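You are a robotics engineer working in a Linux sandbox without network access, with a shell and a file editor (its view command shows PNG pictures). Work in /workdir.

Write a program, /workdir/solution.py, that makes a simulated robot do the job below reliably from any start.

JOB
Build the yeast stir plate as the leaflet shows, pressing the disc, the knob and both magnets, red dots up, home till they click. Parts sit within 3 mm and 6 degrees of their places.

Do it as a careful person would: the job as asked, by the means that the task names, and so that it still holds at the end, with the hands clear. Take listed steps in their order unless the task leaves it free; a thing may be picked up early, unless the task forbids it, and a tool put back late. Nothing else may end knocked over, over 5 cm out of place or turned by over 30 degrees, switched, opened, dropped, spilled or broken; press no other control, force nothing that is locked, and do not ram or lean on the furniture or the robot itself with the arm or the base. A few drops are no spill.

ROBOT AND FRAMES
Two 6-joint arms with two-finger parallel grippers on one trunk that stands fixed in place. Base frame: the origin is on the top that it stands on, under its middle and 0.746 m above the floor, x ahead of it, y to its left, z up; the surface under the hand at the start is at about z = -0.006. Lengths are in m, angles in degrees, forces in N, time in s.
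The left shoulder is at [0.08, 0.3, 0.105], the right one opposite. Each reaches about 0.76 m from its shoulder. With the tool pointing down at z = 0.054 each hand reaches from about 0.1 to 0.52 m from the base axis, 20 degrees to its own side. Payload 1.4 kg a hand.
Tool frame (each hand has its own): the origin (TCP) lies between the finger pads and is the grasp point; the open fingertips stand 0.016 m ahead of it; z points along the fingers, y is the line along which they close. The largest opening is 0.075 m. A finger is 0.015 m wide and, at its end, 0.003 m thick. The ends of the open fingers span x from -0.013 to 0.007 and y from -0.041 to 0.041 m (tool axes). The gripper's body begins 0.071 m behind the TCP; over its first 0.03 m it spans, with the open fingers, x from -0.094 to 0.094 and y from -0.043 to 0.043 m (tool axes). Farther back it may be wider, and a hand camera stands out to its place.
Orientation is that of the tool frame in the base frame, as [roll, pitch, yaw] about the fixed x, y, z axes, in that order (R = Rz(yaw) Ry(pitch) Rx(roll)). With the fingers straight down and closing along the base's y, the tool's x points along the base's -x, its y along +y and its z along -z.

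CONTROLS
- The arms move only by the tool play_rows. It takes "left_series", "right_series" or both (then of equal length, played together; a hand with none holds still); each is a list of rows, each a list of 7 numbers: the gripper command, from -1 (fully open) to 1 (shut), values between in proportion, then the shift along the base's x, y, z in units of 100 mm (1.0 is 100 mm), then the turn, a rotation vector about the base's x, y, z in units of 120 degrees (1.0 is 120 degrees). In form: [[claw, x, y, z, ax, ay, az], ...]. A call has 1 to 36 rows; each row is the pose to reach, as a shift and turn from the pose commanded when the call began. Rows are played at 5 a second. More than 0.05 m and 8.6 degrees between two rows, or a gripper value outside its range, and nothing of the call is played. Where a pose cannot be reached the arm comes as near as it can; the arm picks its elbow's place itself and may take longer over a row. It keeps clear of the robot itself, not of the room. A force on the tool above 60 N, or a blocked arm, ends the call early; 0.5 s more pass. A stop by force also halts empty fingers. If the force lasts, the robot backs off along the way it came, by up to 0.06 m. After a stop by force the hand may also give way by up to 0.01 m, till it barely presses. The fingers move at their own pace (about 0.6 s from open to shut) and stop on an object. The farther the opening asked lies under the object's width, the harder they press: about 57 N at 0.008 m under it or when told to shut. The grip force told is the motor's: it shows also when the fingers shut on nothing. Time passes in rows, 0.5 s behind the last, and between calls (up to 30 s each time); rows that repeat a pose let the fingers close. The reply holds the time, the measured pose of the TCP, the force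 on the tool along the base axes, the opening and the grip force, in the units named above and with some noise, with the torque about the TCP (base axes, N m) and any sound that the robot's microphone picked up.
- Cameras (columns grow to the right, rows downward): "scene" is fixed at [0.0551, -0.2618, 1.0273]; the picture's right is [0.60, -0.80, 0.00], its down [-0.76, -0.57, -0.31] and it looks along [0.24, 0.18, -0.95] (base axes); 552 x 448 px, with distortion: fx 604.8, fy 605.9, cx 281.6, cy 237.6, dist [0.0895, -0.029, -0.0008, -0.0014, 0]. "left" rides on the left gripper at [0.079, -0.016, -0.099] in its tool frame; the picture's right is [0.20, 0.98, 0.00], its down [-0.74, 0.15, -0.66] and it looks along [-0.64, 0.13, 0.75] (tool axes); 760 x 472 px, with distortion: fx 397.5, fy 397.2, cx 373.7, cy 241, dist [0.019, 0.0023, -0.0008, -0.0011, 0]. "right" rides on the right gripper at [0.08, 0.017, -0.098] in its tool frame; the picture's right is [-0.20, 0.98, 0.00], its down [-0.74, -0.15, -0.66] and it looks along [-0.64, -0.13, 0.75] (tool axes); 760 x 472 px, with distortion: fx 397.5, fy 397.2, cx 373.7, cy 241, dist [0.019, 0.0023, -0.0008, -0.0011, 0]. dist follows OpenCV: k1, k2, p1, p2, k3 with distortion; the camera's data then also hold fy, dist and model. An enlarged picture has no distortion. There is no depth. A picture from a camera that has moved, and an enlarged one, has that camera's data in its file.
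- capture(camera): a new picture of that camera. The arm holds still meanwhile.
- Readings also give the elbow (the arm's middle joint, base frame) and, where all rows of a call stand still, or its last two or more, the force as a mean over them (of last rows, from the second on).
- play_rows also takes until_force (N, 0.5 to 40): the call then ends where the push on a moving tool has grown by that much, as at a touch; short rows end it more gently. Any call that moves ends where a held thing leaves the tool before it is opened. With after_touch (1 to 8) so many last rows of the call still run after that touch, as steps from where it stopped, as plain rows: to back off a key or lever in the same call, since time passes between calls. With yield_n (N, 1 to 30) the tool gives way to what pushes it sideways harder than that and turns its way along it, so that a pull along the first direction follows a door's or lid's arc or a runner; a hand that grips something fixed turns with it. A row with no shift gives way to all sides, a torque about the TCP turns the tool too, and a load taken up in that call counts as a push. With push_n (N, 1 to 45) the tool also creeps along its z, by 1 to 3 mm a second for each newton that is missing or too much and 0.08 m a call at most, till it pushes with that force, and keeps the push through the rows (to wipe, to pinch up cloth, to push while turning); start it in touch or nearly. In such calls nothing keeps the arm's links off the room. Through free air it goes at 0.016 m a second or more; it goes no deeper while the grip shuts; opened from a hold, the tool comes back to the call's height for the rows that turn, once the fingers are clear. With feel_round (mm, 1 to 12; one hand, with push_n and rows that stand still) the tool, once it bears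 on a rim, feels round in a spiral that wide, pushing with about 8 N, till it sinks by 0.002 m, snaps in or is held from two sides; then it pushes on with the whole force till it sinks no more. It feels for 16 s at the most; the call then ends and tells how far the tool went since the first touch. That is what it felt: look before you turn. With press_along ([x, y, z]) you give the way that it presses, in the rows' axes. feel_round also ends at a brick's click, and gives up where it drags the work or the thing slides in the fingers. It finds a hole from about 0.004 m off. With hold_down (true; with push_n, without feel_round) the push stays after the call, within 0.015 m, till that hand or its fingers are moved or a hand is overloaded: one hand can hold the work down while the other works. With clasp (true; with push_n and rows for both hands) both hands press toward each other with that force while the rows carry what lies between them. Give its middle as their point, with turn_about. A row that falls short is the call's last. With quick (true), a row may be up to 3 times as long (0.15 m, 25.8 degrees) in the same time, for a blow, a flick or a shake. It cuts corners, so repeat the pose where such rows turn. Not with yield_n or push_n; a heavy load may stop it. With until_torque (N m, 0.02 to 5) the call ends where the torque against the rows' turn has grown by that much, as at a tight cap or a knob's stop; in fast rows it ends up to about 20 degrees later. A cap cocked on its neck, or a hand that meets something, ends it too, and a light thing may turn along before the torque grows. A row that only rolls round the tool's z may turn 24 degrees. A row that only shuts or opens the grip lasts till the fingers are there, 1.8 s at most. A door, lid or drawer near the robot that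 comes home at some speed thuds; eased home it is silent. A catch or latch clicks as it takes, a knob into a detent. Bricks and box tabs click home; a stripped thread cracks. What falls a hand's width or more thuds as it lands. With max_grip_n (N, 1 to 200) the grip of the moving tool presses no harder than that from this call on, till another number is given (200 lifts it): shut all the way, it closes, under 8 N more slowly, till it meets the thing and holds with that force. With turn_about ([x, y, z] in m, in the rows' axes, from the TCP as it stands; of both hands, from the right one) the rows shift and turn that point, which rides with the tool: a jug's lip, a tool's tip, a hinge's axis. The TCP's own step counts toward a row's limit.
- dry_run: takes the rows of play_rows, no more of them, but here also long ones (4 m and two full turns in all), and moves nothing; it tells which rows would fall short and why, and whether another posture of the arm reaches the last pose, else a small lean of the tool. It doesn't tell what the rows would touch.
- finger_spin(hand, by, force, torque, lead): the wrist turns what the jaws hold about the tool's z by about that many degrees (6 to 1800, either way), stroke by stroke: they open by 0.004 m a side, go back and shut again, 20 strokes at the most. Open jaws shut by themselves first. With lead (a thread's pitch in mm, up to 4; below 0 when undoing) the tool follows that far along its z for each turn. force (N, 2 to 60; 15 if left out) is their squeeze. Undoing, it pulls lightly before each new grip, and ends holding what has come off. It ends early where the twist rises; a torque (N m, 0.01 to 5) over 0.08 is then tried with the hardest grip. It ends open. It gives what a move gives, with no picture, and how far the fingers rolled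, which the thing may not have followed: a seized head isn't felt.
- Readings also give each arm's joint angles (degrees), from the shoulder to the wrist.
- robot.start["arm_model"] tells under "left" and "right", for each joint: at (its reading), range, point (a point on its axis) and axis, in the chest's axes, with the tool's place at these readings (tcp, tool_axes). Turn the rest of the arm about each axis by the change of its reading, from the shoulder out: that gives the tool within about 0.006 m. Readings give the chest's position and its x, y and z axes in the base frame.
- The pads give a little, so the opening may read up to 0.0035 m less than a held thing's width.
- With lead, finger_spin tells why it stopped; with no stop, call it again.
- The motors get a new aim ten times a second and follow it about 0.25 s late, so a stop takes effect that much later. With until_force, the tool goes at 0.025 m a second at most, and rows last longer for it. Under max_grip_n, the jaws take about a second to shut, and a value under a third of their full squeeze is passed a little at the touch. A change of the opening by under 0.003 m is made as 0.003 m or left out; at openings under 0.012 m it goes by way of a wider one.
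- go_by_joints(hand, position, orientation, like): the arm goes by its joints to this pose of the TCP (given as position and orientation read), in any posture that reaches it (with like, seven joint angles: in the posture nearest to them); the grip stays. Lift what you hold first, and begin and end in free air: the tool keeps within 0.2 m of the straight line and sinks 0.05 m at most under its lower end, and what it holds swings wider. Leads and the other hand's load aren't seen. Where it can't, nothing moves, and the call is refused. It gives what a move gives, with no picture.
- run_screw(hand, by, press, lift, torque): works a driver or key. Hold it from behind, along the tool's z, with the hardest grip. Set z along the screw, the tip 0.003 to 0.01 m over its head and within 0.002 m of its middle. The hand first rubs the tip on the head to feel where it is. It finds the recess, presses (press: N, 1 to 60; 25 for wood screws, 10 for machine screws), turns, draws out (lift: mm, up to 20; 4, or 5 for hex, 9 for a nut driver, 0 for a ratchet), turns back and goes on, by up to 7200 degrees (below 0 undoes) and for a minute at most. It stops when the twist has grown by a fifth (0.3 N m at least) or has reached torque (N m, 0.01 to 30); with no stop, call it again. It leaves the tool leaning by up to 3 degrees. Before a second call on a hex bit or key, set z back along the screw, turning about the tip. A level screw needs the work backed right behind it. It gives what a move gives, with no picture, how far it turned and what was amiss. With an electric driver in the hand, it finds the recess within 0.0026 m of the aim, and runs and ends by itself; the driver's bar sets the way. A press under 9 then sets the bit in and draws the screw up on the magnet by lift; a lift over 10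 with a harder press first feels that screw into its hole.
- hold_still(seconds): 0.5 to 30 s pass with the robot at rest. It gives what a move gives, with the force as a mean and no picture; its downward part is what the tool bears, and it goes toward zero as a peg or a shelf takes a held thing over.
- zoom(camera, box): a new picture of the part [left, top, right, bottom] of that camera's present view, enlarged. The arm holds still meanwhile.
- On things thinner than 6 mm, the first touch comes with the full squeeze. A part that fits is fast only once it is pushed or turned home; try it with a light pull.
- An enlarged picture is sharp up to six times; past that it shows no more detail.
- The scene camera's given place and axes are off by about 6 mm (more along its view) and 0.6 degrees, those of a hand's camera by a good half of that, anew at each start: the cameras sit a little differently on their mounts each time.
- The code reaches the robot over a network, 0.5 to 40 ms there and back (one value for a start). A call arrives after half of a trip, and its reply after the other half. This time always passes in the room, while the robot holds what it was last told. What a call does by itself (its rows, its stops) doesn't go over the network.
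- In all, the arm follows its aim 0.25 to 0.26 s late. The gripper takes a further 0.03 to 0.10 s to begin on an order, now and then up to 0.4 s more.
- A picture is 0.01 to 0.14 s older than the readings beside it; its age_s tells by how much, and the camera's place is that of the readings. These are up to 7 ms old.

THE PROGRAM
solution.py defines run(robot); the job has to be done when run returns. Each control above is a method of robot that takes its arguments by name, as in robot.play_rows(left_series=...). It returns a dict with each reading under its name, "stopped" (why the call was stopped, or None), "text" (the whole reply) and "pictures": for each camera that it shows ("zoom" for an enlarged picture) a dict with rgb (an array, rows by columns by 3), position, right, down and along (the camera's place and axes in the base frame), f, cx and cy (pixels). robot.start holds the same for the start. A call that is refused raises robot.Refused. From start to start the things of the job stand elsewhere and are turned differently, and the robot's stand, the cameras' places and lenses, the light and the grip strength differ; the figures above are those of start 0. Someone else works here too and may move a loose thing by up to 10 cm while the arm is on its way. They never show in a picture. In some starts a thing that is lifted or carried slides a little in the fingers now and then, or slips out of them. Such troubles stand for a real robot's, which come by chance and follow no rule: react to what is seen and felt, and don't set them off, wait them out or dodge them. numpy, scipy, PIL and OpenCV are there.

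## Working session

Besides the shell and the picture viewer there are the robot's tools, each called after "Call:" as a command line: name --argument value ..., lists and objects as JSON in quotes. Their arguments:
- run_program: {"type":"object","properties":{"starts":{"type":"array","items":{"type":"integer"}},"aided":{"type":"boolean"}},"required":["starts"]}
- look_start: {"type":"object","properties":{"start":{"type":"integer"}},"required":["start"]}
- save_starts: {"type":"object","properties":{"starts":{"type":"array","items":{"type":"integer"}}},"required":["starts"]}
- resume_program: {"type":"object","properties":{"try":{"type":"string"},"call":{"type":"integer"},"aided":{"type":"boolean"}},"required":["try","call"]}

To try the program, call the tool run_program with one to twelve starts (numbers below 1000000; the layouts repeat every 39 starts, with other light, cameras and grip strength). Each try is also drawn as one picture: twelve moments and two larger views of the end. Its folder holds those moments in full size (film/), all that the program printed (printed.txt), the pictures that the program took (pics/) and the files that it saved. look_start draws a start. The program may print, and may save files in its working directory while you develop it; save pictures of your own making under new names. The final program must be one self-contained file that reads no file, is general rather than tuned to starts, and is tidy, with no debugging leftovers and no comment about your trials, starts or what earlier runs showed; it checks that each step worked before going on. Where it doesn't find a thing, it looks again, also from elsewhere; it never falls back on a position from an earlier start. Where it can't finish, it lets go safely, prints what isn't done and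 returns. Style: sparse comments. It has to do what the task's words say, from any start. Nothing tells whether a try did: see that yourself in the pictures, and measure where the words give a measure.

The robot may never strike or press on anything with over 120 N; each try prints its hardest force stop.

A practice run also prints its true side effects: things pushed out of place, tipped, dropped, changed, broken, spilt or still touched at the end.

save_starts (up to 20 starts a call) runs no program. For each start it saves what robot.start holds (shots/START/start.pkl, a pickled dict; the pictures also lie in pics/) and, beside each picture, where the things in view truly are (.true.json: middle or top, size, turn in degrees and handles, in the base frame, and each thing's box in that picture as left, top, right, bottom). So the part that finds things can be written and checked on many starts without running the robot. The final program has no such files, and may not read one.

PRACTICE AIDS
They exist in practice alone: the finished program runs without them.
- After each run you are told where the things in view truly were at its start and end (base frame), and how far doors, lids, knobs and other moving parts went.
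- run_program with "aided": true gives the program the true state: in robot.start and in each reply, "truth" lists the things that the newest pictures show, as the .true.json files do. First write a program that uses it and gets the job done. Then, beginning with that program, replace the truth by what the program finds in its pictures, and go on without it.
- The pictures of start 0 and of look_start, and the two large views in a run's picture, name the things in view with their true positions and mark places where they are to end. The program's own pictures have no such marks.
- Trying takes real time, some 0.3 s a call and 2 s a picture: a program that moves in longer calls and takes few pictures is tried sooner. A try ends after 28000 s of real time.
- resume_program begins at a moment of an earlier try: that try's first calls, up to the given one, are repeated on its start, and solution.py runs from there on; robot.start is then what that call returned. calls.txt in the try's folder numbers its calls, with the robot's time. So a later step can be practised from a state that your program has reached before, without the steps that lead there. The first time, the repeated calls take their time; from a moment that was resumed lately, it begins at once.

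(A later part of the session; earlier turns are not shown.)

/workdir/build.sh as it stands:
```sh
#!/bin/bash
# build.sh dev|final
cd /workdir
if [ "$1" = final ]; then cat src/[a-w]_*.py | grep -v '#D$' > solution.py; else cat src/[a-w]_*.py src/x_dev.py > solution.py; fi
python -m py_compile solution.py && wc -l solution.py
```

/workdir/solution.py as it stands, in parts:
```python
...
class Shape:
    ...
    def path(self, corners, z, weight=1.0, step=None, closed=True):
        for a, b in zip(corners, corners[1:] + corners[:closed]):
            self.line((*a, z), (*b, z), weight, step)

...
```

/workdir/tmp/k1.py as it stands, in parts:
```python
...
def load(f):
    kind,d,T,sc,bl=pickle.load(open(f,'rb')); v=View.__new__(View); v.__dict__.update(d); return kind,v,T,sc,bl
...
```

Call:
run_program --starts '[2027,2028,2029,2030,2031,2032,2033,2034,2035,2036,2037,2038]' --aided false

```text
start 2027: the program ran to its end; ended at 690 s after 638 calls; force stops 0; side effects: none; picture: runs/070_start2027/film.png
truly, at the start (base frame, m): stir plate case middle [0.282, -0.13, 0.017], turned -95.0 degrees; speed board middle [0.288, 0.056, 0.016], turned -69.0 degrees; fan middle [0.328, 0.216, 0.005], turned -44.0 degrees; stir plate top middle [0.302, -0.367, 0.003], turned -79.0 degrees; magnet disc middle [0.111, 0.057, -0.001], turned 91.0 degrees; magnet middle [0.454, -0.202, -0.001], turned 125.0 degrees; magnet middle [0.324, -0.034, -0.001], turned -21.0 degrees; speed knob middle [0.175, -0.244, 0.003], turned -45.0 degrees; leaflet middle [0.602, -0.193, 0.128], turned -100.0 degrees; slotted block middle [0.288, 0.056, 0.001], turned -69.0 degrees; dried wort tub middle [0.766, 0.507, 0.067], turned -99.0 degrees
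truly, at the end (base frame, m): stir plate case middle [0.282, -0.131, 0.017], turned -95.0 degrees; speed board middle [0.35, -0.138, 0.016], turned -95.0 degrees; fan middle [0.305, -0.133, 0.014], turned -95.0 degrees; stir plate top middle [0.306, -0.133, 0.045], turned -5.0 degrees; magnet middle [0.306, -0.12, 0.033], turned -22.0 degrees; magnet middle [0.304, -0.147, 0.033], turned -21.0 degrees; speed knob middle [0.219, -0.125, 0.032], turned 125.0 degrees; slotted block middle [0.288, 0.056, 0.001], turned -69.0 degrees; leaflet middle [0.602, -0.193, 0.128], turned -100.0 degrees
The stir plate is built.

start 2028: the program ran to its end; ended at 589 s after 525 calls; force stops 0; side effects: none; picture: runs/070_start2028/film.png
truly, at the start (base frame, m): stir plate case middle [0.297, -0.174, 0.019], turned -79.0 degrees; speed board middle [0.218, 0.037, 0.018], turned -109.0 degrees; fan middle [0.259, -0.06, 0.006], turned -34.0 degrees; stir plate top middle [0.401, -0.325, 0.004], turned -22.0 degrees; magnet disc middle [0.35, 0.171, 0.0], turned 162.0 degrees; magnet middle [0.419, -0.136, 0.0], turned 3.0 degrees; magnet middle [0.368, -0.002, 0.0], turned -71.0 degrees; speed knob middle [0.372, -0.46, 0.004], turned 28.0 degrees; leaflet middle [0.576, -0.078, 0.118], turned -86.0 degrees; dried wort tub middle [0.578, 0.565, 0.064], turned -83.0 degrees; slotted block middle [0.218, 0.037, 0.002], turned -109.0 degrees
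truly, at the end (base frame, m): stir plate case middle [0.297, -0.174, 0.019], turned -79.0 degrees; speed board middle [0.366, -0.16, 0.018], turned 102.0 degrees; fan middle [0.322, -0.169, 0.015], turned -169.0 degrees; stir plate top middle [0.321, -0.169, 0.047], turned -169.0 degrees; magnet middle [0.319, -0.156, 0.035], turned 100.0 degrees; magnet middle [0.324, -0.183, 0.035], turned 101.0 degrees; speed knob middle [0.233, -0.186, 0.033], turned 52.0 degrees; slotted block middle [0.218, 0.037, 0.002], turned -109.0 degrees; dried wort tub middle [0.578, 0.565, 0.064], turned -83.0 degrees
The stir plate is built.

start 2029: the program ran to its end; ended at 612 s after 555 calls; force stops 0; side effects: none; picture: runs/070_start2029/film.png
truly, at the start (base frame, m): stir plate case middle [0.284, -0.153, 0.017], turned -71.0 degrees; speed board middle [0.296, 0.041, 0.016], turned -96.0 degrees; fan middle [0.184, 0.002, 0.004], turned -22.0 degrees; stir plate top middle [0.434, -0.43, 0.002], turned 99.0 degrees; magnet disc middle [0.408, 0.11, -0.002], turned 103.0 degrees; magnet middle [0.429, -0.246, -0.002], turned 72.0 degrees; magnet middle [0.316, 0.168, -0.002], turned -145.0 degrees; speed knob middle [0.32, -0.362, 0.002], turned 84.0 degrees; slotted block middle [0.296, 0.041, 0.0], turned -96.0 degrees; leaflet middle [0.633, -0.005, 0.128], turned -82.0 degrees; dried wort tub middle [0.605, 0.632, 0.072], turned -84.0 degrees
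truly, at the end (base frame, m): stir plate case middle [0.284, -0.153, 0.017], turned -71.0 degrees; speed board middle [0.353, -0.13, 0.016], turned -72.0 degrees; fan middle [0.309, -0.144, 0.014], turned 19.0 degrees; stir plate top middle [0.308, -0.145, 0.046], turned 109.0 degrees; magnet disc middle [0.309, -0.144, 0.026], turned 109.0 degrees; magnet middle [0.313, -0.158, 0.034], turned 110.0 degrees; speed knob middle [0.221, -0.174, 0.032], turned -2.0 degrees; slotted block middle [0.295, 0.041, 0.0], turned -96.0 degrees
The stir plate is built.

start 2030: the program ran to its end; ended at 760 s after 713 calls; force stops 0; side effects: none; picture: runs/070_start2030/film.png
truly, at the start (base frame, m): stir plate case middle [0.228, -0.035, 0.018], turned 138.0 degrees; speed board middle [0.409, 0.071, 0.017], turned -87.0 degrees; fan middle [0.427, -0.13, 0.005], turned 1.0 degrees; stir plate top middle [0.197, -0.263, 0.004], turned -174.0 degrees; magnet disc middle [0.183, 0.168, 0.0], turned 77.0 degrees; magnet middle [0.115, 0.2, 0.0], turned -170.0 degrees; magnet middle [0.312, 0.22, 0.0], turned -87.0 degrees; speed knob middle [0.399, -0.285, 0.003], turned 144.0 degrees; slotted block middle [0.409, 0.071, 0.002], turned -87.0 degrees; leaflet middle [0.64, 0.009, 0.122], turned -90.0 degrees
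truly, at the end (base frame, m): stir plate case middle [0.228, -0.035, 0.018], turned 138.0 degrees; stir plate top middle [0.212, -0.053, 0.045], turned 48.0 degrees; speed knob middle [0.271, 0.011, 0.032], turned -111.0 degrees; slotted block middle [0.409, 0.071, 0.002], turned -87.0 degrees
The stir plate is built.

start 2031: the program ran to its end; ended at 713 s after 653 calls; force stops 0; side effects: none; picture: runs/070_start2031/film.png
truly, at the start (base frame, m): stir plate case middle [0.178, -0.021, 0.023], turned 101.0 degrees; speed board middle [0.32, 0.152, 0.022], turned -53.0 degrees; fan middle [0.241, 0.294, 0.009], turned -84.0 degrees; stir plate top middle [0.24, -0.249, 0.008], turned -1.0 degrees; magnet disc middle [0.405, 0.35, 0.003], turned -96.0 degrees; magnet middle [0.425, -0.035, 0.003], turned -151.0 degrees; magnet middle [0.393, 0.135, 0.003], turned -41.0 degrees; speed knob middle [0.357, -0.213, 0.007], turned 109.0 degrees; slotted block middle [0.32, 0.152, 0.006], turned -53.0 degrees; leaflet middle [0.625, -0.039, 0.127], turned -87.0 degrees
truly, at the end (base frame, m): stir plate case middle [0.271, 0.003, 0.023], turned 101.0 degrees; speed board middle [0.197, -0.011, 0.022], turned -79.0 degrees; fan middle [0.246, -0.001, 0.02], turned 11.0 degrees; stir plate top middle [0.245, -0.002, 0.054], turned 101.0 degrees; magnet disc middle [0.246, -0.001, 0.033], turned -79.0 degrees; magnet middle [0.249, -0.016, 0.041], turned 100.0 degrees; speed knob middle [0.339, 0.016, 0.039], turned 169.0 degrees; slotted block middle [0.32, 0.152, 0.006], turned -53.0 degrees
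The stir plate is built.

start 2032: the program ran to its end; ended at 583 s after 580 calls; force stops 0; side effects: none; picture: runs/070_start2032/film.png
truly, at the start (base frame, m): stir plate case middle [0.282, -0.18, 0.019], turned 35.0 degrees; speed board middle [0.372, 0.045, 0.018], turned -96.0 degrees; fan middle [0.454, -0.047, 0.006], turned -112.0 degrees; stir plate top middle [0.375, -0.409, 0.005], turned 31.0 degrees; magnet disc middle [0.245, 0.153, 0.001], turned 1.0 degrees; magnet middle [0.301, -0.048, 0.001], turned -10.0 degrees; magnet middle [0.474, 0.108, 0.001], turned -32.0 degrees; speed knob middle [0.434, -0.164, 0.004], turned 118.0 degrees; slotted block middle [0.372, 0.045, 0.003], turned -96.0 degrees; leaflet middle [0.621, -0.111, 0.118], turned -88.0 degrees
truly, at the end (base frame, m): stir plate case middle [0.282, -0.18, 0.019], turned 35.0 degrees; speed board middle [0.242, -0.123, 0.018], turned -145.0 degrees; fan middle [0.268, -0.16, 0.016], turned -145.0 degrees; stir plate top middle [0.269, -0.161, 0.047], turned 35.0 degrees; magnet middle [0.257, -0.168, 0.036], turned -56.0 degrees; speed knob middle [0.32, -0.233, 0.034], turned 157.0 degrees; slotted block middle [0.371, 0.045, 0.003], turned -96.0 degrees
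The stir plate is built.

start 2033: the program ran to its end; ended at 641 s after 587 calls; force stops 0; side effects: none; picture: runs/070_start2033/film.png
truly, at the start (base frame, m): stir plate case middle [0.28, -0.171, 0.022], turned 71.0 degrees; speed board middle [0.422, -0.084, 0.021], turned -84.0 degrees; fan middle [0.371, 0.203, 0.01], turned 97.0 degrees; stir plate top middle [0.312, -0.447, 0.008], turned -92.0 degrees; magnet disc middle [0.248, 0.108, 0.004], turned -104.0 degrees; magnet middle [0.169, 0.044, 0.004], turned 148.0 degrees; speed knob middle [0.426, -0.453, 0.007], turned -99.0 degrees; slotted block middle [0.422, -0.084, 0.006], turned -84.0 degrees; leaflet middle [0.611, -0.081, 0.137], turned -98.0 degrees; dried wort tub middle [0.717, 0.506, 0.07], turned -92.0 degrees
truly, at the end (base frame, m): stir plate case middle [0.282, -0.172, 0.022], turned 71.0 degrees; speed board middle [0.217, -0.149, 0.021], turned -109.0 degrees; fan middle [0.259, -0.165, 0.019], turned 161.0 degrees; stir plate top middle [0.26, -0.164, 0.05], turned -19.0 degrees; magnet disc middle [0.259, -0.165, 0.031], turned 72.0 degrees; magnet middle [0.263, -0.152, 0.038], turned -110.0 degrees; magnet middle [0.255, -0.178, 0.038], turned -81.0 degrees; speed knob middle [0.342, -0.193, 0.036], turned -24.0 degrees; slotted block middle [0.422, -0.084, 0.006], turned -84.0 degrees
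The stir plate is built.

start 2034: the program ran to its end; ended at 678 s after 615 calls; force stops 0; side effects: none; picture: runs/070_start2034/film.png
truly, at the start (base frame, m): stir plate case middle [0.452, -0.162, 0.014], turned 152.0 degrees; speed board middle [0.374, 0.064, 0.014], turned -43.0 degrees; fan middle [0.173, 0.022, 0.002], turned -131.0 degrees; stir plate top middle [0.59, 0.017, 0.0], turned 98.0 degrees; magnet disc middle [0.287, -0.029, -0.004], turned 35.0 degrees; magnet middle [0.243, 0.12, -0.004], turned 143.0 degrees; magnet middle [0.314, -0.094, -0.004], turned 87.0 degrees; speed knob middle [0.784, -0.123, 0.0], turned -27.0 degrees; leaflet middle [0.51, 0.273, 0.118], turned -22.0 degrees; slotted block middle [0.374, 0.064, -0.002], turned -43.0 degrees
truly, at the end (base frame, m): stir plate case middle [0.452, -0.162, 0.014], turned 152.0 degrees; speed board middle [0.419, -0.222, 0.014], turned -28.0 degrees; stir plate top middle [0.44, -0.183, 0.042], turned 62.0 degrees; magnet disc middle [0.441, -0.184, 0.023], turned 151.0 degrees; magnet middle [0.453, -0.19, 0.031], turned 150.0 degrees; speed knob middle [0.482, -0.106, 0.029], turned 117.0 degrees; leaflet middle [0.51, 0.273, 0.118], turned -22.0 degrees; slotted block middle [0.374, 0.064, -0.002], turned -43.0 degrees
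The stir plate is built.

start 2035: the program ran to its end; ended at 747 s after 638 calls; force stops 0; side effects: none; picture: runs/070_start2035/film.png
truly, at the start (base frame, m): stir plate case middle [0.287, 0.04, 0.025], turned 87.0 degrees; speed board middle [0.287, 0.214, 0.024], turned -57.0 degrees; fan middle [0.384, 0.33, 0.011], turned 158.0 degrees; stir plate top middle [0.497, -0.321, 0.01], turned 10.0 degrees; magnet disc middle [0.235, 0.348, 0.006], turned -170.0 degrees; magnet middle [0.11, 0.054, 0.005], turned 74.0 degrees; magnet middle [0.348, 0.253, 0.005], turned 113.0 degrees; speed knob middle [0.391, -0.071, 0.009], turned 143.0 degrees; slotted block middle [0.287, 0.214, 0.008], turned -57.0 degrees; leaflet middle [0.628, 0.094, 0.131], turned -72.0 degrees
truly, at the end (base frame, m): stir plate case middle [0.287, 0.04, 0.025], turned 87.0 degrees; speed board middle [0.215, 0.044, 0.024], turned -93.0 degrees; fan middle [0.261, 0.042, 0.021], turned 177.0 degrees; stir plate top middle [0.261, 0.042, 0.054], turned 87.0 degrees; magnet disc middle [0.261, 0.042, 0.034], turned -93.0 degrees; magnet middle [0.26, 0.027, 0.041], turned 88.0 degrees; magnet middle [0.262, 0.056, 0.041], turned 47.0 degrees; speed knob middle [0.354, 0.037, 0.04], turned -177.0 degrees; slotted block middle [0.286, 0.213, 0.008], turned -57.0 degrees
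The stir plate is built.

start 2036: the program ran to its end; ended at 666 s after 607 calls; force stops 0; side effects: none; picture: runs/070_start2036/film.png
truly, at the start (base frame, m): stir plate case middle [0.441, 0.363, 0.022], turned 45.0 degrees; speed board middle [0.606, 0.175, 0.021], turned -164.0 degrees; fan middle [0.624, 0.427, 0.008], turned -103.0 degrees; stir plate top middle [0.223, 0.167, 0.006], turned 166.0 degrees; magnet disc middle [0.437, 0.106, 0.002], turned -130.0 degrees; magnet middle [0.574, 0.231, 0.002], turned 53.0 degrees; magnet middle [0.526, 0.191, 0.002], turned -139.0 degrees; speed knob middle [0.392, 0.182, 0.006], turned -151.0 degrees; slotted block middle [0.606, 0.175, 0.004], turned -164.0 degrees; leaflet middle [0.559, -0.109, 0.128], turned -143.0 degrees
truly, at the end (base frame, m): stir plate case middle [0.441, 0.363, 0.022], turned 45.0 degrees; stir plate top middle [0.422, 0.381, 0.052], turned -135.0 degrees; magnet middle [0.413, 0.371, 0.039], turned -22.0 degrees; magnet middle [0.434, 0.392, 0.039], turned 0.0 degrees; speed knob middle [0.49, 0.314, 0.037], turned -107.0 degrees; leaflet middle [0.559, -0.109, 0.128], turned -143.0 degrees
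The stir plate is built.

start 2037: the program ran to its end; ended at 663 s after 628 calls; force stops 0; side effects: none; picture: runs/070_start2037/film.png
truly, at the start (base frame, m): stir plate case middle [0.442, -0.117, 0.02], turned -59.0 degrees; speed board middle [0.267, -0.164, 0.019], turned -58.0 degrees; fan middle [0.293, 0.008, 0.007], turned -44.0 degrees; stir plate top middle [0.454, -0.377, 0.006], turned -25.0 degrees; magnet disc middle [0.202, 0.05, 0.002], turned 147.0 degrees; magnet middle [0.166, -0.028, 0.002], turned 178.0 degrees; magnet middle [0.324, 0.1, 0.002], turned 76.0 degrees; speed knob middle [0.593, -0.252, 0.005], turned -26.0 degrees; slotted block middle [0.267, -0.164, 0.004], turned -58.0 degrees; leaflet middle [0.549, 0.096, 0.131], turned -36.0 degrees; dried wort tub middle [0.135, 0.569, 0.071], turned -45.0 degrees
truly, at the end (base frame, m): stir plate case middle [0.401, -0.127, 0.02], turned -79.0 degrees; speed board middle [0.466, -0.114, 0.019], turned 102.0 degrees; fan middle [0.424, -0.123, 0.017], turned -79.0 degrees; stir plate top middle [0.424, -0.123, 0.046], turned -168.0 degrees; speed knob middle [0.34, -0.139, 0.033], turned 33.0 degrees; slotted block middle [0.266, -0.165, 0.004], turned -59.0 degrees; leaflet middle [0.549, 0.096, 0.131], turned -36.0 degrees
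The stir plate is built.

start 2038: the program ran to its end; ended at 630 s after 618 calls; force stops 0; side effects: none; picture: runs/070_start2038/film.png
truly, at the start (base frame, m): stir plate case middle [0.266, -0.135, 0.024], turned -99.0 degrees; speed board middle [0.222, 0.004, 0.023], turned -81.0 degrees; fan middle [0.166, 0.237, 0.01], turned 76.0 degrees; stir plate top middle [0.27, -0.362, 0.009], turned 105.0 degrees; magnet disc middle [0.194, 0.133, 0.005], turned 163.0 degrees; magnet middle [0.397, 0.008, 0.005], turned -14.0 degrees; magnet middle [0.291, 0.045, 0.005], turned 53.0 degrees; speed knob middle [0.337, -0.518, 0.008], turned -118.0 degrees; leaflet middle [0.593, -0.16, 0.134], turned -77.0 degrees; slotted block middle [0.222, 0.004, 0.007], turned -81.0 degrees; dried wort tub middle [0.597, 0.592, 0.071], turned -87.0 degrees
truly, at the end (base frame, m): stir plate case middle [0.266, -0.135, 0.024], turned -99.0 degrees; speed board middle [0.337, -0.146, 0.023], turned -99.0 degrees; stir plate top middle [0.29, -0.139, 0.053], turned 170.0 degrees; magnet middle [0.292, -0.125, 0.041], turned -130.0 degrees; speed knob middle [0.199, -0.124, 0.039], turned 134.0 degrees; slotted block middle [0.222, 0.004, 0.007], turned -81.0 degrees; dried wort tub middle [0.597, 0.592, 0.071], turned -87.0 degrees
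The stir plate is built.
```

```bash
cd /workdir && cmp solution.py tmp/final_067.py && echo same; ls runs/070_start2030/pics | wc -l; ls runs/070_start2030/pics | head -8; ls runs/070_start2030/pics | tail -6; ls runs/070_start2030/film; cat runs/070_start2030/pics/$(ls runs/070_start2030/pics | grep json | sed -n 40p); echo; cat m.sh t.sh; cat src/x_dev.py; grep -n "slipped\|left the tool\|thud\|snap" solution.py; awk '{print $4,$5,$6,$7}' runs/070_start2030/calls.txt | sort | uniq -c
```

```text
same
284
000_left.json
000_left.png
000_right.json
000_right.png
000_scene.json
000_scene.png
004_scene.json
004_scene.png
762_zoom.json
762_zoom.png
763_zoom.json
763_zoom.png
764_zoom.json
764_zoom.png
00_0s.png
01_21s.png
02_66s.png
03_89s.png
04_126s.png
05_175s.png
06_246s.png
07_346s.png
08_477s.png
09_559s.png
10_655s.png
11_760s.png
{"position": [0.4121, -0.2068, 0.1407], "right": [-0.9839, 0.177, -0.0259], "down": [0.1192, 0.7568, 0.6427], "along": [0.1333, 0.6292, -0.7657], "f": 739.2, "cx": 425.6, "cy": 411.2, "age_s": 0.107}
#!/bin/bash
# m.sh rundir cols scale n n n
d=runs/$1; c=$2; s=$3; shift 3
python mont.py tmp/m.jpg $c $s $(for n in "$@"; do ls $d/f$(printf %03d $n)_*; done)
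#!/bin/bash
# t.sh run : troubles only
for r in "$@"; do for d in runs/${r}_start*; do echo -n "== ${d#runs/} snaps $(grep -c 'heard: snap' $d/out.txt): "; grep -E "DROPPED|FALLEN|SETBACK|REPLAN|Error|END|TEXT" $d/out.txt | grep -v -e "heard: snap'\]" -e "TEXT ..head pan" | sed 's/|[0-9]*//; s/  */ /g; s/is not where it was/?/; s/hand out of reach, approached as far as the arm can/OOR/; s/ the / /g; s/SETBACK/SB/; s/REPLAN/RP/' | cut -c1-${C:-90} | tr '\n' ';' | cut -c1-${N:-900}; done; done


import os, pickle, traceback
np.set_printoptions(precision=2, suppress=True, linewidth=200)
DBG = {"out": None, "n": 0, "truth": None, "clock": 0, "calls": 0, "pics": 0, "save": True}
SHORTN = {'stir plate case': 'case', 'speed board': 'board', 'fan': 'fan', 'stir plate top': 'top', 'magnet disc': 'disc', 'magnet': 'magnet', 'speed knob': 'knob', 'slotted block': 'block'}
def dbg(*a):
    if DBG["out"] is None: DBG["out"] = open("out.txt", "w")
    print("%d|%.0f" % (DBG["calls"], DBG["clock"]), *[round(float(x), 3) if isinstance(x, (float, np.floating)) else x for x in a], file=DBG["out"], flush=True)
def dbg_reply(r):
    if "clock" not in r:
        if "heard" in r["text"]: dbg("  TEXT in picture", r["text"])
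        return
    DBG["clock"] = r["clock"]
    x = [l[:260] for l in r['text'].split('\n') if not l.startswith(('left_', 'right_', 'left joints', 'right joints', 'chest', 'clock', 'stops so far', 'hardest'))]
    if x: dbg("  TEXT", x)
def dbg_draw(view, name, points, corners, size=420):
    if not DBG["save"]: return ""
    im = (255 * (view.rgb[..., ::-1] / 255.) ** 0.65).astype(np.uint8)
    uv = np.clip(view.project(corners), 0, view.size)
    c = (uv.min(0) + uv.max(0)) / 2; h = max(np.ptp(uv, axis=0).max() * 0.6, 10); k = size / (2 * h)
    im = cv2.warpAffine(im, np.array([[k, 0, -k * (c[0] - h)], [0, k, -k * (c[1] - h)]]), (size, size))
    for u in (view.project(points) - c + h) * k:
        cv2.circle(im, (int(u[0] * 16), int(u[1] * 16)), 10, (0, 255, 0), -1, cv2.LINE_AA, 4)
    DBG["n"] += 1
    cv2.imwrite("f%03d_%s.jpg" % (DBG["n"], name), im)
    return "f%03d" % DBG["n"]
def dbg_fit(bench, view, thing, fit, blockers, *more):
    shape = bench.body(thing)
    n = dbg_draw(view, thing.kind, visible_edges(view, shape, fit.T, fit.scale, blockers)[0], apply(fit.T, shape.corners * fit.scale))
    dbg("  fit", n, thing.kind, "%.2f n%d" % (fit.score, fit.count), *more)
def dbg_held(view, thing, shape, fit, guess, axes, blockers):
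    n = dbg_draw(view, "held", visible_edges(view, shape, fit.T, fit.scale, blockers)[0], apply(fit.T, shape.corners * fit.scale))
    d, w = gap(guess, fit.T)
    dbg("  held", n, thing.kind, "%.2f n%d" % (fit.score, fit.count), d @ axes / MM, w @ axes / DEG)
def dbg_magnet(bench, view, middle, scores, k, T, ray):
    m = apply(T, EZ * bench.world.scale * MAGNET_HEIGHT / 2)
    T = shifted(T, view.T[:3, 3] + ray * norm(m - view.T[:3, 3]) - m)
    n = dbg_draw(view, "magnet", apply(T, SHAPES["magnet"].corners * bench.world.scale), middle + box_corners(-1, 1, -1, 1, 0, 0) * 0.02, 260)
    dbg("  magnet", n, middle[:2], "k", k, "%.2f rival %.2f lying %.2f up %.2f" % (scores[k], scores[(k + 18) % 36], scores[:36].max(), scores[36]))
def dbg_dump(kind, view, T, scale, blockers):
    pickle.dump((kind, {k: getattr(view, k) for k in ("rgb", "size", "focal", "centre", "dist", "T")}, T, scale, blockers), open("d%03d_%s.pkl" % (DBG["n"], kind), "wb"))
def true_T(t, sc):
    T = flat_pose(*t['centre'][:2], t['foot_top_z'][0], t['yaw'] * DEG)
    return T @ pose((0, 25 * MM * sc, 0)) if 'case' in t['name'] else T
def dbg_state(bench):
    o = []
    for t in bench.things:
        if not t.on_table: o.append(t.kind + ":-"); continue
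        c = [x for x in DBG["truth"] or [] if SHORTN.get(x["name"]) == t.kind]
        if not c: o.append(t.kind + "?" * t.missing + "@%d,%d" % tuple(t.middle()[:2] / MM)); continue
        x = min(c, key=lambda x: norm(x["centre"] - t.middle()))
        per = {"fan": 90, "top": 90, "disc": 180, "block": 180, "knob": 1e-9}.get(t.kind, 360)
        o.append("%s%s(%.0f,%.0f,%.0f)" % (t.kind, "?" * t.missing, *(t.middle() - x["centre"])[:2] / MM, wrap(yaw_of(t.T) / DEG - x["yaw"], per)))
    dbg("  state s=%.3f z=%.1f" % (bench.world.scale, bench.world.table / MM), *o)
def dbg_truth(bench, kind=None, fresh=True):
    if not DBG["truth"]: return
    if fresh: bench.robot.hold_still(seconds=0.5); pickle.dump((bench.world.__dict__, DBG["truth"]), open("world.pkl", "wb"))
    c = [x for x in DBG["truth"] if "case" in x["name"]]
    if not c: return
    C = true_T(c[0], bench.world.scale); o = []
    for x in DBG["truth"]:
        k = SHORTN.get(x["name"]); p = apply(inv(C), x["centre"]) / bench.world.scale
        if k and k != "case" and (kind == k or kind is None) and norm(p[:2]) < 0.12:
            o.append("%s(%.1f,%.1f z%.1f yaw%.0f tilt%d)" % (k, *p[:2] / MM, (x["foot_top_z"][0] - C[2, 3]) / MM / bench.world.scale, wrap(x["yaw"] - c[0]["yaw"], 360), x["tilt"]))
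    dbg("  TRUTH", *o)
class Spy:
    def __init__(s, r):
        s.r = r; s.start = r.start; s.Refused = r.Refused; DBG["truth"] = r.start.get("truth")
    def __getattr__(s, name):
        def call(**kw):
            out = getattr(s.r, name)(**kw); DBG["calls"] += 1
            if out.get("truth"): DBG["truth"] = out["truth"]
            return out
        return call
import contextlib
@contextlib.contextmanager
def suppress(kind):
    try: yield
    except kind as e: dbg("SETBACK (suppressed)", e if isinstance(e, Setback) else "Error " + traceback.format_exc())
if "run" in globals():
    _run = run
    def run(robot):
        t = time.process_time()
        try: _run(Spy(robot))
        except Exception:
            dbg("Error", traceback.format_exc())
        dbg("END cpu", time.process_time() - t)
1045:            raise Setback(f"the {self.load.kind} has slipped")
1547:        self.clicks += len(re.findall("click|snap", heard)) - heard.count("pop")
     12 capture   
    574 play_rows   
    127 zoom   
```

```bash
cd /workdir && sed -n '/^class Job/,$p' solution.py | tail -330
```

```text
class Job:
    def __init__(self, robot):
        self.bench = bench = Bench(robot)
        self.plan, self.lookout = Planner(bench), Lookout(bench)
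        self.handler = Handler(bench, self.plan, self.lookout)
        self.steps = [bench.board, bench.fan, bench.disc, *bench.magnets, bench.top, bench.knob]
        self.trouble = None

    def carry(self, thing, move, rest):
        if not move:
            return self.draw_near(thing)
        if not thing.holder:
            self.handler.pick(thing, move)
        if thing is self.bench.board:
            return self.unload(move.arm)
        return self.handler.put_down(move.arm, move.goal, rest)

    def draw_near(self, thing):
        """Slides a part that no grip reaches."""
        plan, movable = self.plan, thing in self.steps and not thing.carrier and not thing.astray
        stroke = movable and (plan.dragging(thing, sure=True) or plan.raking(thing) or plan.dragging(thing, sure=False))
        if not stroke:
            if thing.astray and not thing.holder:
                thing.lose()
            raise Setback(f"no grip reaches the {thing.kind}")
        if stroke.grip:
            self.handler.rake(thing, stroke)
            self.unload(stroke.arm)
            self.lookout.face(thing, EZ)
        else:
            self.handler.drag(thing, stroke)

    def put_in(self, part, move):
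        seat = SEATS[part.kind]
        if not part.holder:
            self.handler.pick(part, move)
        self.handler.insert(move.arm, self.plan.parent(part), move.goal, seat.entry, 27 if seat.clicks else 6)
        self.finish(part, move.arm)

    def finish(self, part, arm):
        """Checks a part in its seat, and presses it home if need be."""
        for pressed in range(3):
            proud = self.handler.inspect(arm, part)
            for side in (1, -1):
                if proud is None and not part.clicked:
                    proud = self.handler.inspect(self.lookout.face(part, unit(side * part.T[:3, 1] + EZ / 3)), part)
            if proud is None and not part.clicked:
                part.lose()
                raise Setback(f"the {part.kind} is not in its seat")
            sight_will_do = pressed == 2 or not SEATS[part.kind].clicks
            part.fitted = part.clicked or sight_will_do and proud < (2.2 + 0.7 * pressed) * MM
            if part.fitted:
                return
            move = pressed < 2 and self.plan.pressing(part)
            if not move:
                raise Setback(f"the {part.kind} does not go home")
            self.handler.push_home(part, move)
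            arm = move.arm

    def unload(self, arm):
        bench, thing = self.bench, arm.load
        if thing is bench.board:
            self.lookout.find(bench.block)
            self.handler.insert(arm, bench.block, IN_BLOCK, 11, 0)
        else:
            self.carry(thing, self.plan.setting_down(thing), LYING if thing.rest is LYING else UPRIGHT)

    def within_reach(self, part):
        self.lookout.find(part)
        return part.astray or bool(self.plan.starts(part, grips(part, UPRIGHT)))

    def advance(self, part):
        """Takes one step toward having the part in its seat."""
        bench, plan, case = self.bench, self.plan, self.bench.case
        for arm in bench.arms:
            if arm.load not in (None, part):
                self.unload(arm)
        self.lookout.find(case)
        if part.carrier is plan.parent(part):
            return self.finish(part, self.lookout.face(part, EZ))
        if part.holder:
            move = part.rest is UPRIGHT and part.holder.misses < 2 and plan.going_on(part)
            return self.put_in(part, move) if move else self.unload(part.holder)
        self.lookout.find(part)
        if part.kind == "magnet" and not part.end_seen and not self.lookout.find_dot(part):
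            return self.carry(part, plan.moving_aside(part), part.rest)
        if part.astray:
            return self.carry(part, plan.righting(part), UPRIGHT)
        if part is bench.top and part.setbacks < 3 and self.within_reach(part) and not self.within_reach(bench.knob):
            return self.draw_near(bench.knob)  # while the top is still free to serve as a rake
        move, endings = plan.direct(part)
        if not endings or part.kind == "board" and (not move or plan.case_cost(case.T) > 2):
            self.carry(case, plan.shifting_case(part), UPRIGHT)
        elif part.rest is LYING:
            self.carry(part, *plan.raising(part, endings))
        elif move:
            self.put_in(part, move)
        else:
            self.carry(part, plan.handing_over(part, endings), UPRIGHT)

    def recover(self):
        """Eases the arms, and looks where everything is now."""
        for arm in self.bench.arms:
            arm.misses += 1
            with suppress(Setback):
                arm.relax()
            if arm.load and not arm.grips(arm.grip.width):
                thing, arm.load = arm.load, None
                thing.lose()
                with suppress(Setback):
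                    self.lookout.find(thing)
        self.lookout.survey()

    def attempt(self, step, *arguments):
        """Takes a step; False if it met with a setback."""
        try:
            step(*arguments)
        except Replan as change:
            self.trouble = change
        except Exception as trouble:
            self.trouble = trouble
            with suppress(Exception):
                self.recover()
            return False
        return True

    def next_part(self):
        left = [part for part in self.steps if not part.fitted]
        alike = [part for part in left if part.kind == left[0].kind]
        return min(alike, key=lambda part: part.setbacks // 2, default=None)

    def build(self):
        self.attempt(self.lookout.take_stock)
        for arm in self.bench.arms:
            self.attempt(self.lookout.calibrate, arm)
        while (part := self.next_part()) and part.tries < 30 and part.setbacks < 9:
            self.plan.jitter = 0.15 * max(part.tries - 3, 0) + 0.3 * part.setbacks
            part.tries += 1
            part.setbacks += not self.attempt(self.advance, part)

    def withdraw(self):
        for arm, way in itertools.product(self.bench.arms, (self.unload, self.unload, self.handler.let_go)):
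            if arm.load:
                self.attempt(way, arm)
        self.attempt(self.lookout.survey)

    def work(self):
        if self.attempt(self.lookout.orient):
            self.build()
            self.withdraw()
        left = [part.kind for part in self.steps if not part.fitted]
        silent = [part.kind for part in self.steps if SEATS[part.kind].clicks and not part.clicked]
        if left:
            print(f"Not done: {', '.join(left)} still to be put in ({self.trouble}).")
        elif silent:
            print(f"All parts are seen in their seats, but no click was heard from: {', '.join(silent)}.")
        else:
            print("The stir plate is built.")


def run(robot):
    Job(robot).work()
```

```bash
cd /workdir && cat > tmp/scenes.py <<'EOF'
import glob, json, os, sys, re
for d in sorted(glob.glob('runs/06[789]_start*')+glob.glob('runs/070_start*')):
    ts=[]
    for f in sorted(glob.glob(d+'/pics/*.json')):
        if 'true' in f: continue
        j=json.load(open(f))
        if j['position'][2]>0.8: ts.append(int(os.path.basename(f).split('_')[0]))
    ts.sort()
    g=[t for i,t in enumerate(ts) if i==0 or t-ts[i-1]>3]
    print(d[5:],g)
EOF
python tmp/scenes.py; grep -n "def survey" -A32 solution.py; grep -n "survey()" solution.py; sed -n 1030,1050p solution.py; sed -n 1538,1562p solution.py
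```

```text
067_start2000 [0, 4, 8, 568]
067_start2001 [0, 4, 8, 524, 651]
067_start2002 [0, 4, 8, 596, 777]
067_start2003 [0, 4, 8, 126, 571]
067_start2004 [0, 4, 8, 622]
067_start2005 [0, 7, 524, 572]
067_start2006 [0, 4, 8, 382, 651]
067_start2007 [0, 4, 8, 760]
067_start2008 [0, 4, 8, 352, 367, 560]
067_start2009 [0, 4, 8, 511]
067_start2010 []
067_start2011 []
068_start2012 []
068_start2013 [0, 4, 8, 593]
068_start2014 []
068_start2015 [0, 4, 8, 489]
068_start2016 [0, 4, 8, 497, 662]
068_start2017 [0, 4, 8, 416, 689]
068_start2018 [0, 4, 8, 614]
068_start2019 [0, 4, 8, 324, 604]
068_start2020 [0, 4, 8, 256, 483]
068_start2021 [0, 4, 8, 517, 645]
068_start2022 [0, 4, 8, 482, 629]
068_start2023 [0, 4, 8, 655]
069_start2024 []
069_start2025 [0, 4, 8, 528]
069_start2026 [0, 4, 8, 615]
070_start2027 [0, 4, 8, 680]
070_start2028 [0, 4, 8, 564]
070_start2029 [0, 4, 8, 247, 594]
070_start2030 [0, 4, 8, 428, 448, 756]
070_start2031 [0, 4, 8, 695]
070_start2032 [0, 4, 8, 191, 619]
070_start2033 []
070_start2034 []
070_start2035 [0, 4, 8, 146, 506, 679]
070_start2036 []
070_start2037 [0, 7, 423, 666]
070_start2038 [0, 4, 8, 539, 658]
2285:    def survey(self):
2286-        self.clear_view()
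2287-        self.scan()
2288-
2289-    def clear_view(self):
2290-        for arm in sorted(self.bench.arms, key=lambda arm: -arm.stretch):
2291-            arm.park()
2292-
2293-    def vantage(self, arms, point, distance, cost):
2294-        """The best move that has a camera look at the point; cost prices the direction of view."""
2295-        obstacles, moves = self.bench.obstacles(), []
2296-        for arm, yaw, tilt in itertools.product(arms, range(0, 360, 15), (-15, 0, 15, 30)):
2297-            mount, R = self.world.mount(arm.hand), pointing_down(yaw * DEG, tilt * DEG)
2298-            ray = R @ mount[:3, :3] @ unit([0, -0.27, 1])
2299-            for span in distance * np.array([1, 1.3, 1.7]):
2300-                T = pose(point - span * ray - R @ mount[:3, 3], R)
2301-                if T[2, 3] > self.world.table + 75 * MM:
2302-                    moves.append(Move(cost(ray) + span / distance, arm, None, T))
2303-        return cheapest(moves, lambda move: effort(move.arm, move.goal, OPEN, obstacles, 0) + 3 * float(
2304-            move.arm.room(solve_joints(move.arm.hand, move.goal, stretch=True), OPEN, obstacles) < 15 * MM))
2305-
2306-    def go(self, move):
2307-        if move:
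2308-            move.arm.travel(move.goal, OPEN)
2309-        return move
2310-
2311-    def look_from(self, arm, point, distance, side, slope):
2312-        """Aims a camera at the point, so many degrees aside from the arm's own bearing and off the vertical."""
2313-        outward = rot(EZ * side * DEG) @ unit((point - ARM_BASE[arm.hand]) * [1, 1, 0])
2314-        wanted = np.sin(slope * DEG) * outward - np.cos(slope * DEG) * EZ
2315-        return self.go(self.vantage([arm], point, distance, lambda ray: 5 * angle_between(ray, wanted)))
2316-
2317-    def calibrate(self, arm):
2803:        self.lookout.survey()

    @property
    def stretch(self):
        """How far out the hand is, against a middling reach; the arm is the softer for it."""
        return max(norm((self.T[:3, 3] - ARM_BASE[self.hand])[:2]) / 0.34, 1)

    @property
    def strain(self):
        return norm(gap(self.aim, self.read)[0])

    def grips(self, width):
        return max(width - 5 * MM, 0.2 * MM) < self.width < width + 3 * MM

    def check_load(self):
        if not self.grips(self.grip.width):
            raise Setback(f"the {self.load.kind} has slipped")

    def motor_angles(self, q):
        return q - self.world.joint_error(self.hand, q - self.world.joint_error(self.hand, q))

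    def limited(self, q):
        self.board.ride(self.block, IN_BLOCK)
        self.no_magnets, self.leaflet, self.leaflet_score = [], None, LEAFLET_LIKELY
        self.stand = Fixture(self.world, self.world.view("scene", robot.start["pictures"]["scene"]), UPRIGHT)
        self.lenses = {source: View(robot.start["pictures"][source]) for source in ("scene", *HANDS)}
        self.palettes = {source: Palette() for source in ("zoom", *self.lenses)}

    def take(self, reply):
        self.reply = {**self.reply, **reply}
        heard = "".join(re.findall("heard.*", reply["text"]))
        self.clicks += len(re.findall("click|snap", heard)) - heard.count("pop")
        return reply

    def riders(self, thing):
        """The things that sit on this one, with their poses in its frame."""
        direct = [(other, other.offset) for other in self.things if other.carrier is thing]
        return direct + [(upper, T @ offset) for other, T in direct for upper, offset in self.riders(other)]

    def body(self, thing, unchecked=True):
        return thing.shape.joined([(other.shape, T) for other, T in self.riders(thing) if unchecked or other.fitted])

    def obstacles(self, arm=None, without=()):
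        """What stands in the way: exactly, or roughly and with more margin for an arm that travels."""
        rough = arm is not None
        found = stand_obstacles(self.stand.T)
        found += [Obstacle(self.leaflet.corners(), (30 if rough else 12) * MM), Obstacle(self.leaflet.wall(), 15 * MM)]
```

```bash
cd /workdir && ./build.sh dev && wc -l solution.py
```

```text
2983 solution.py
2983 solution.py
```

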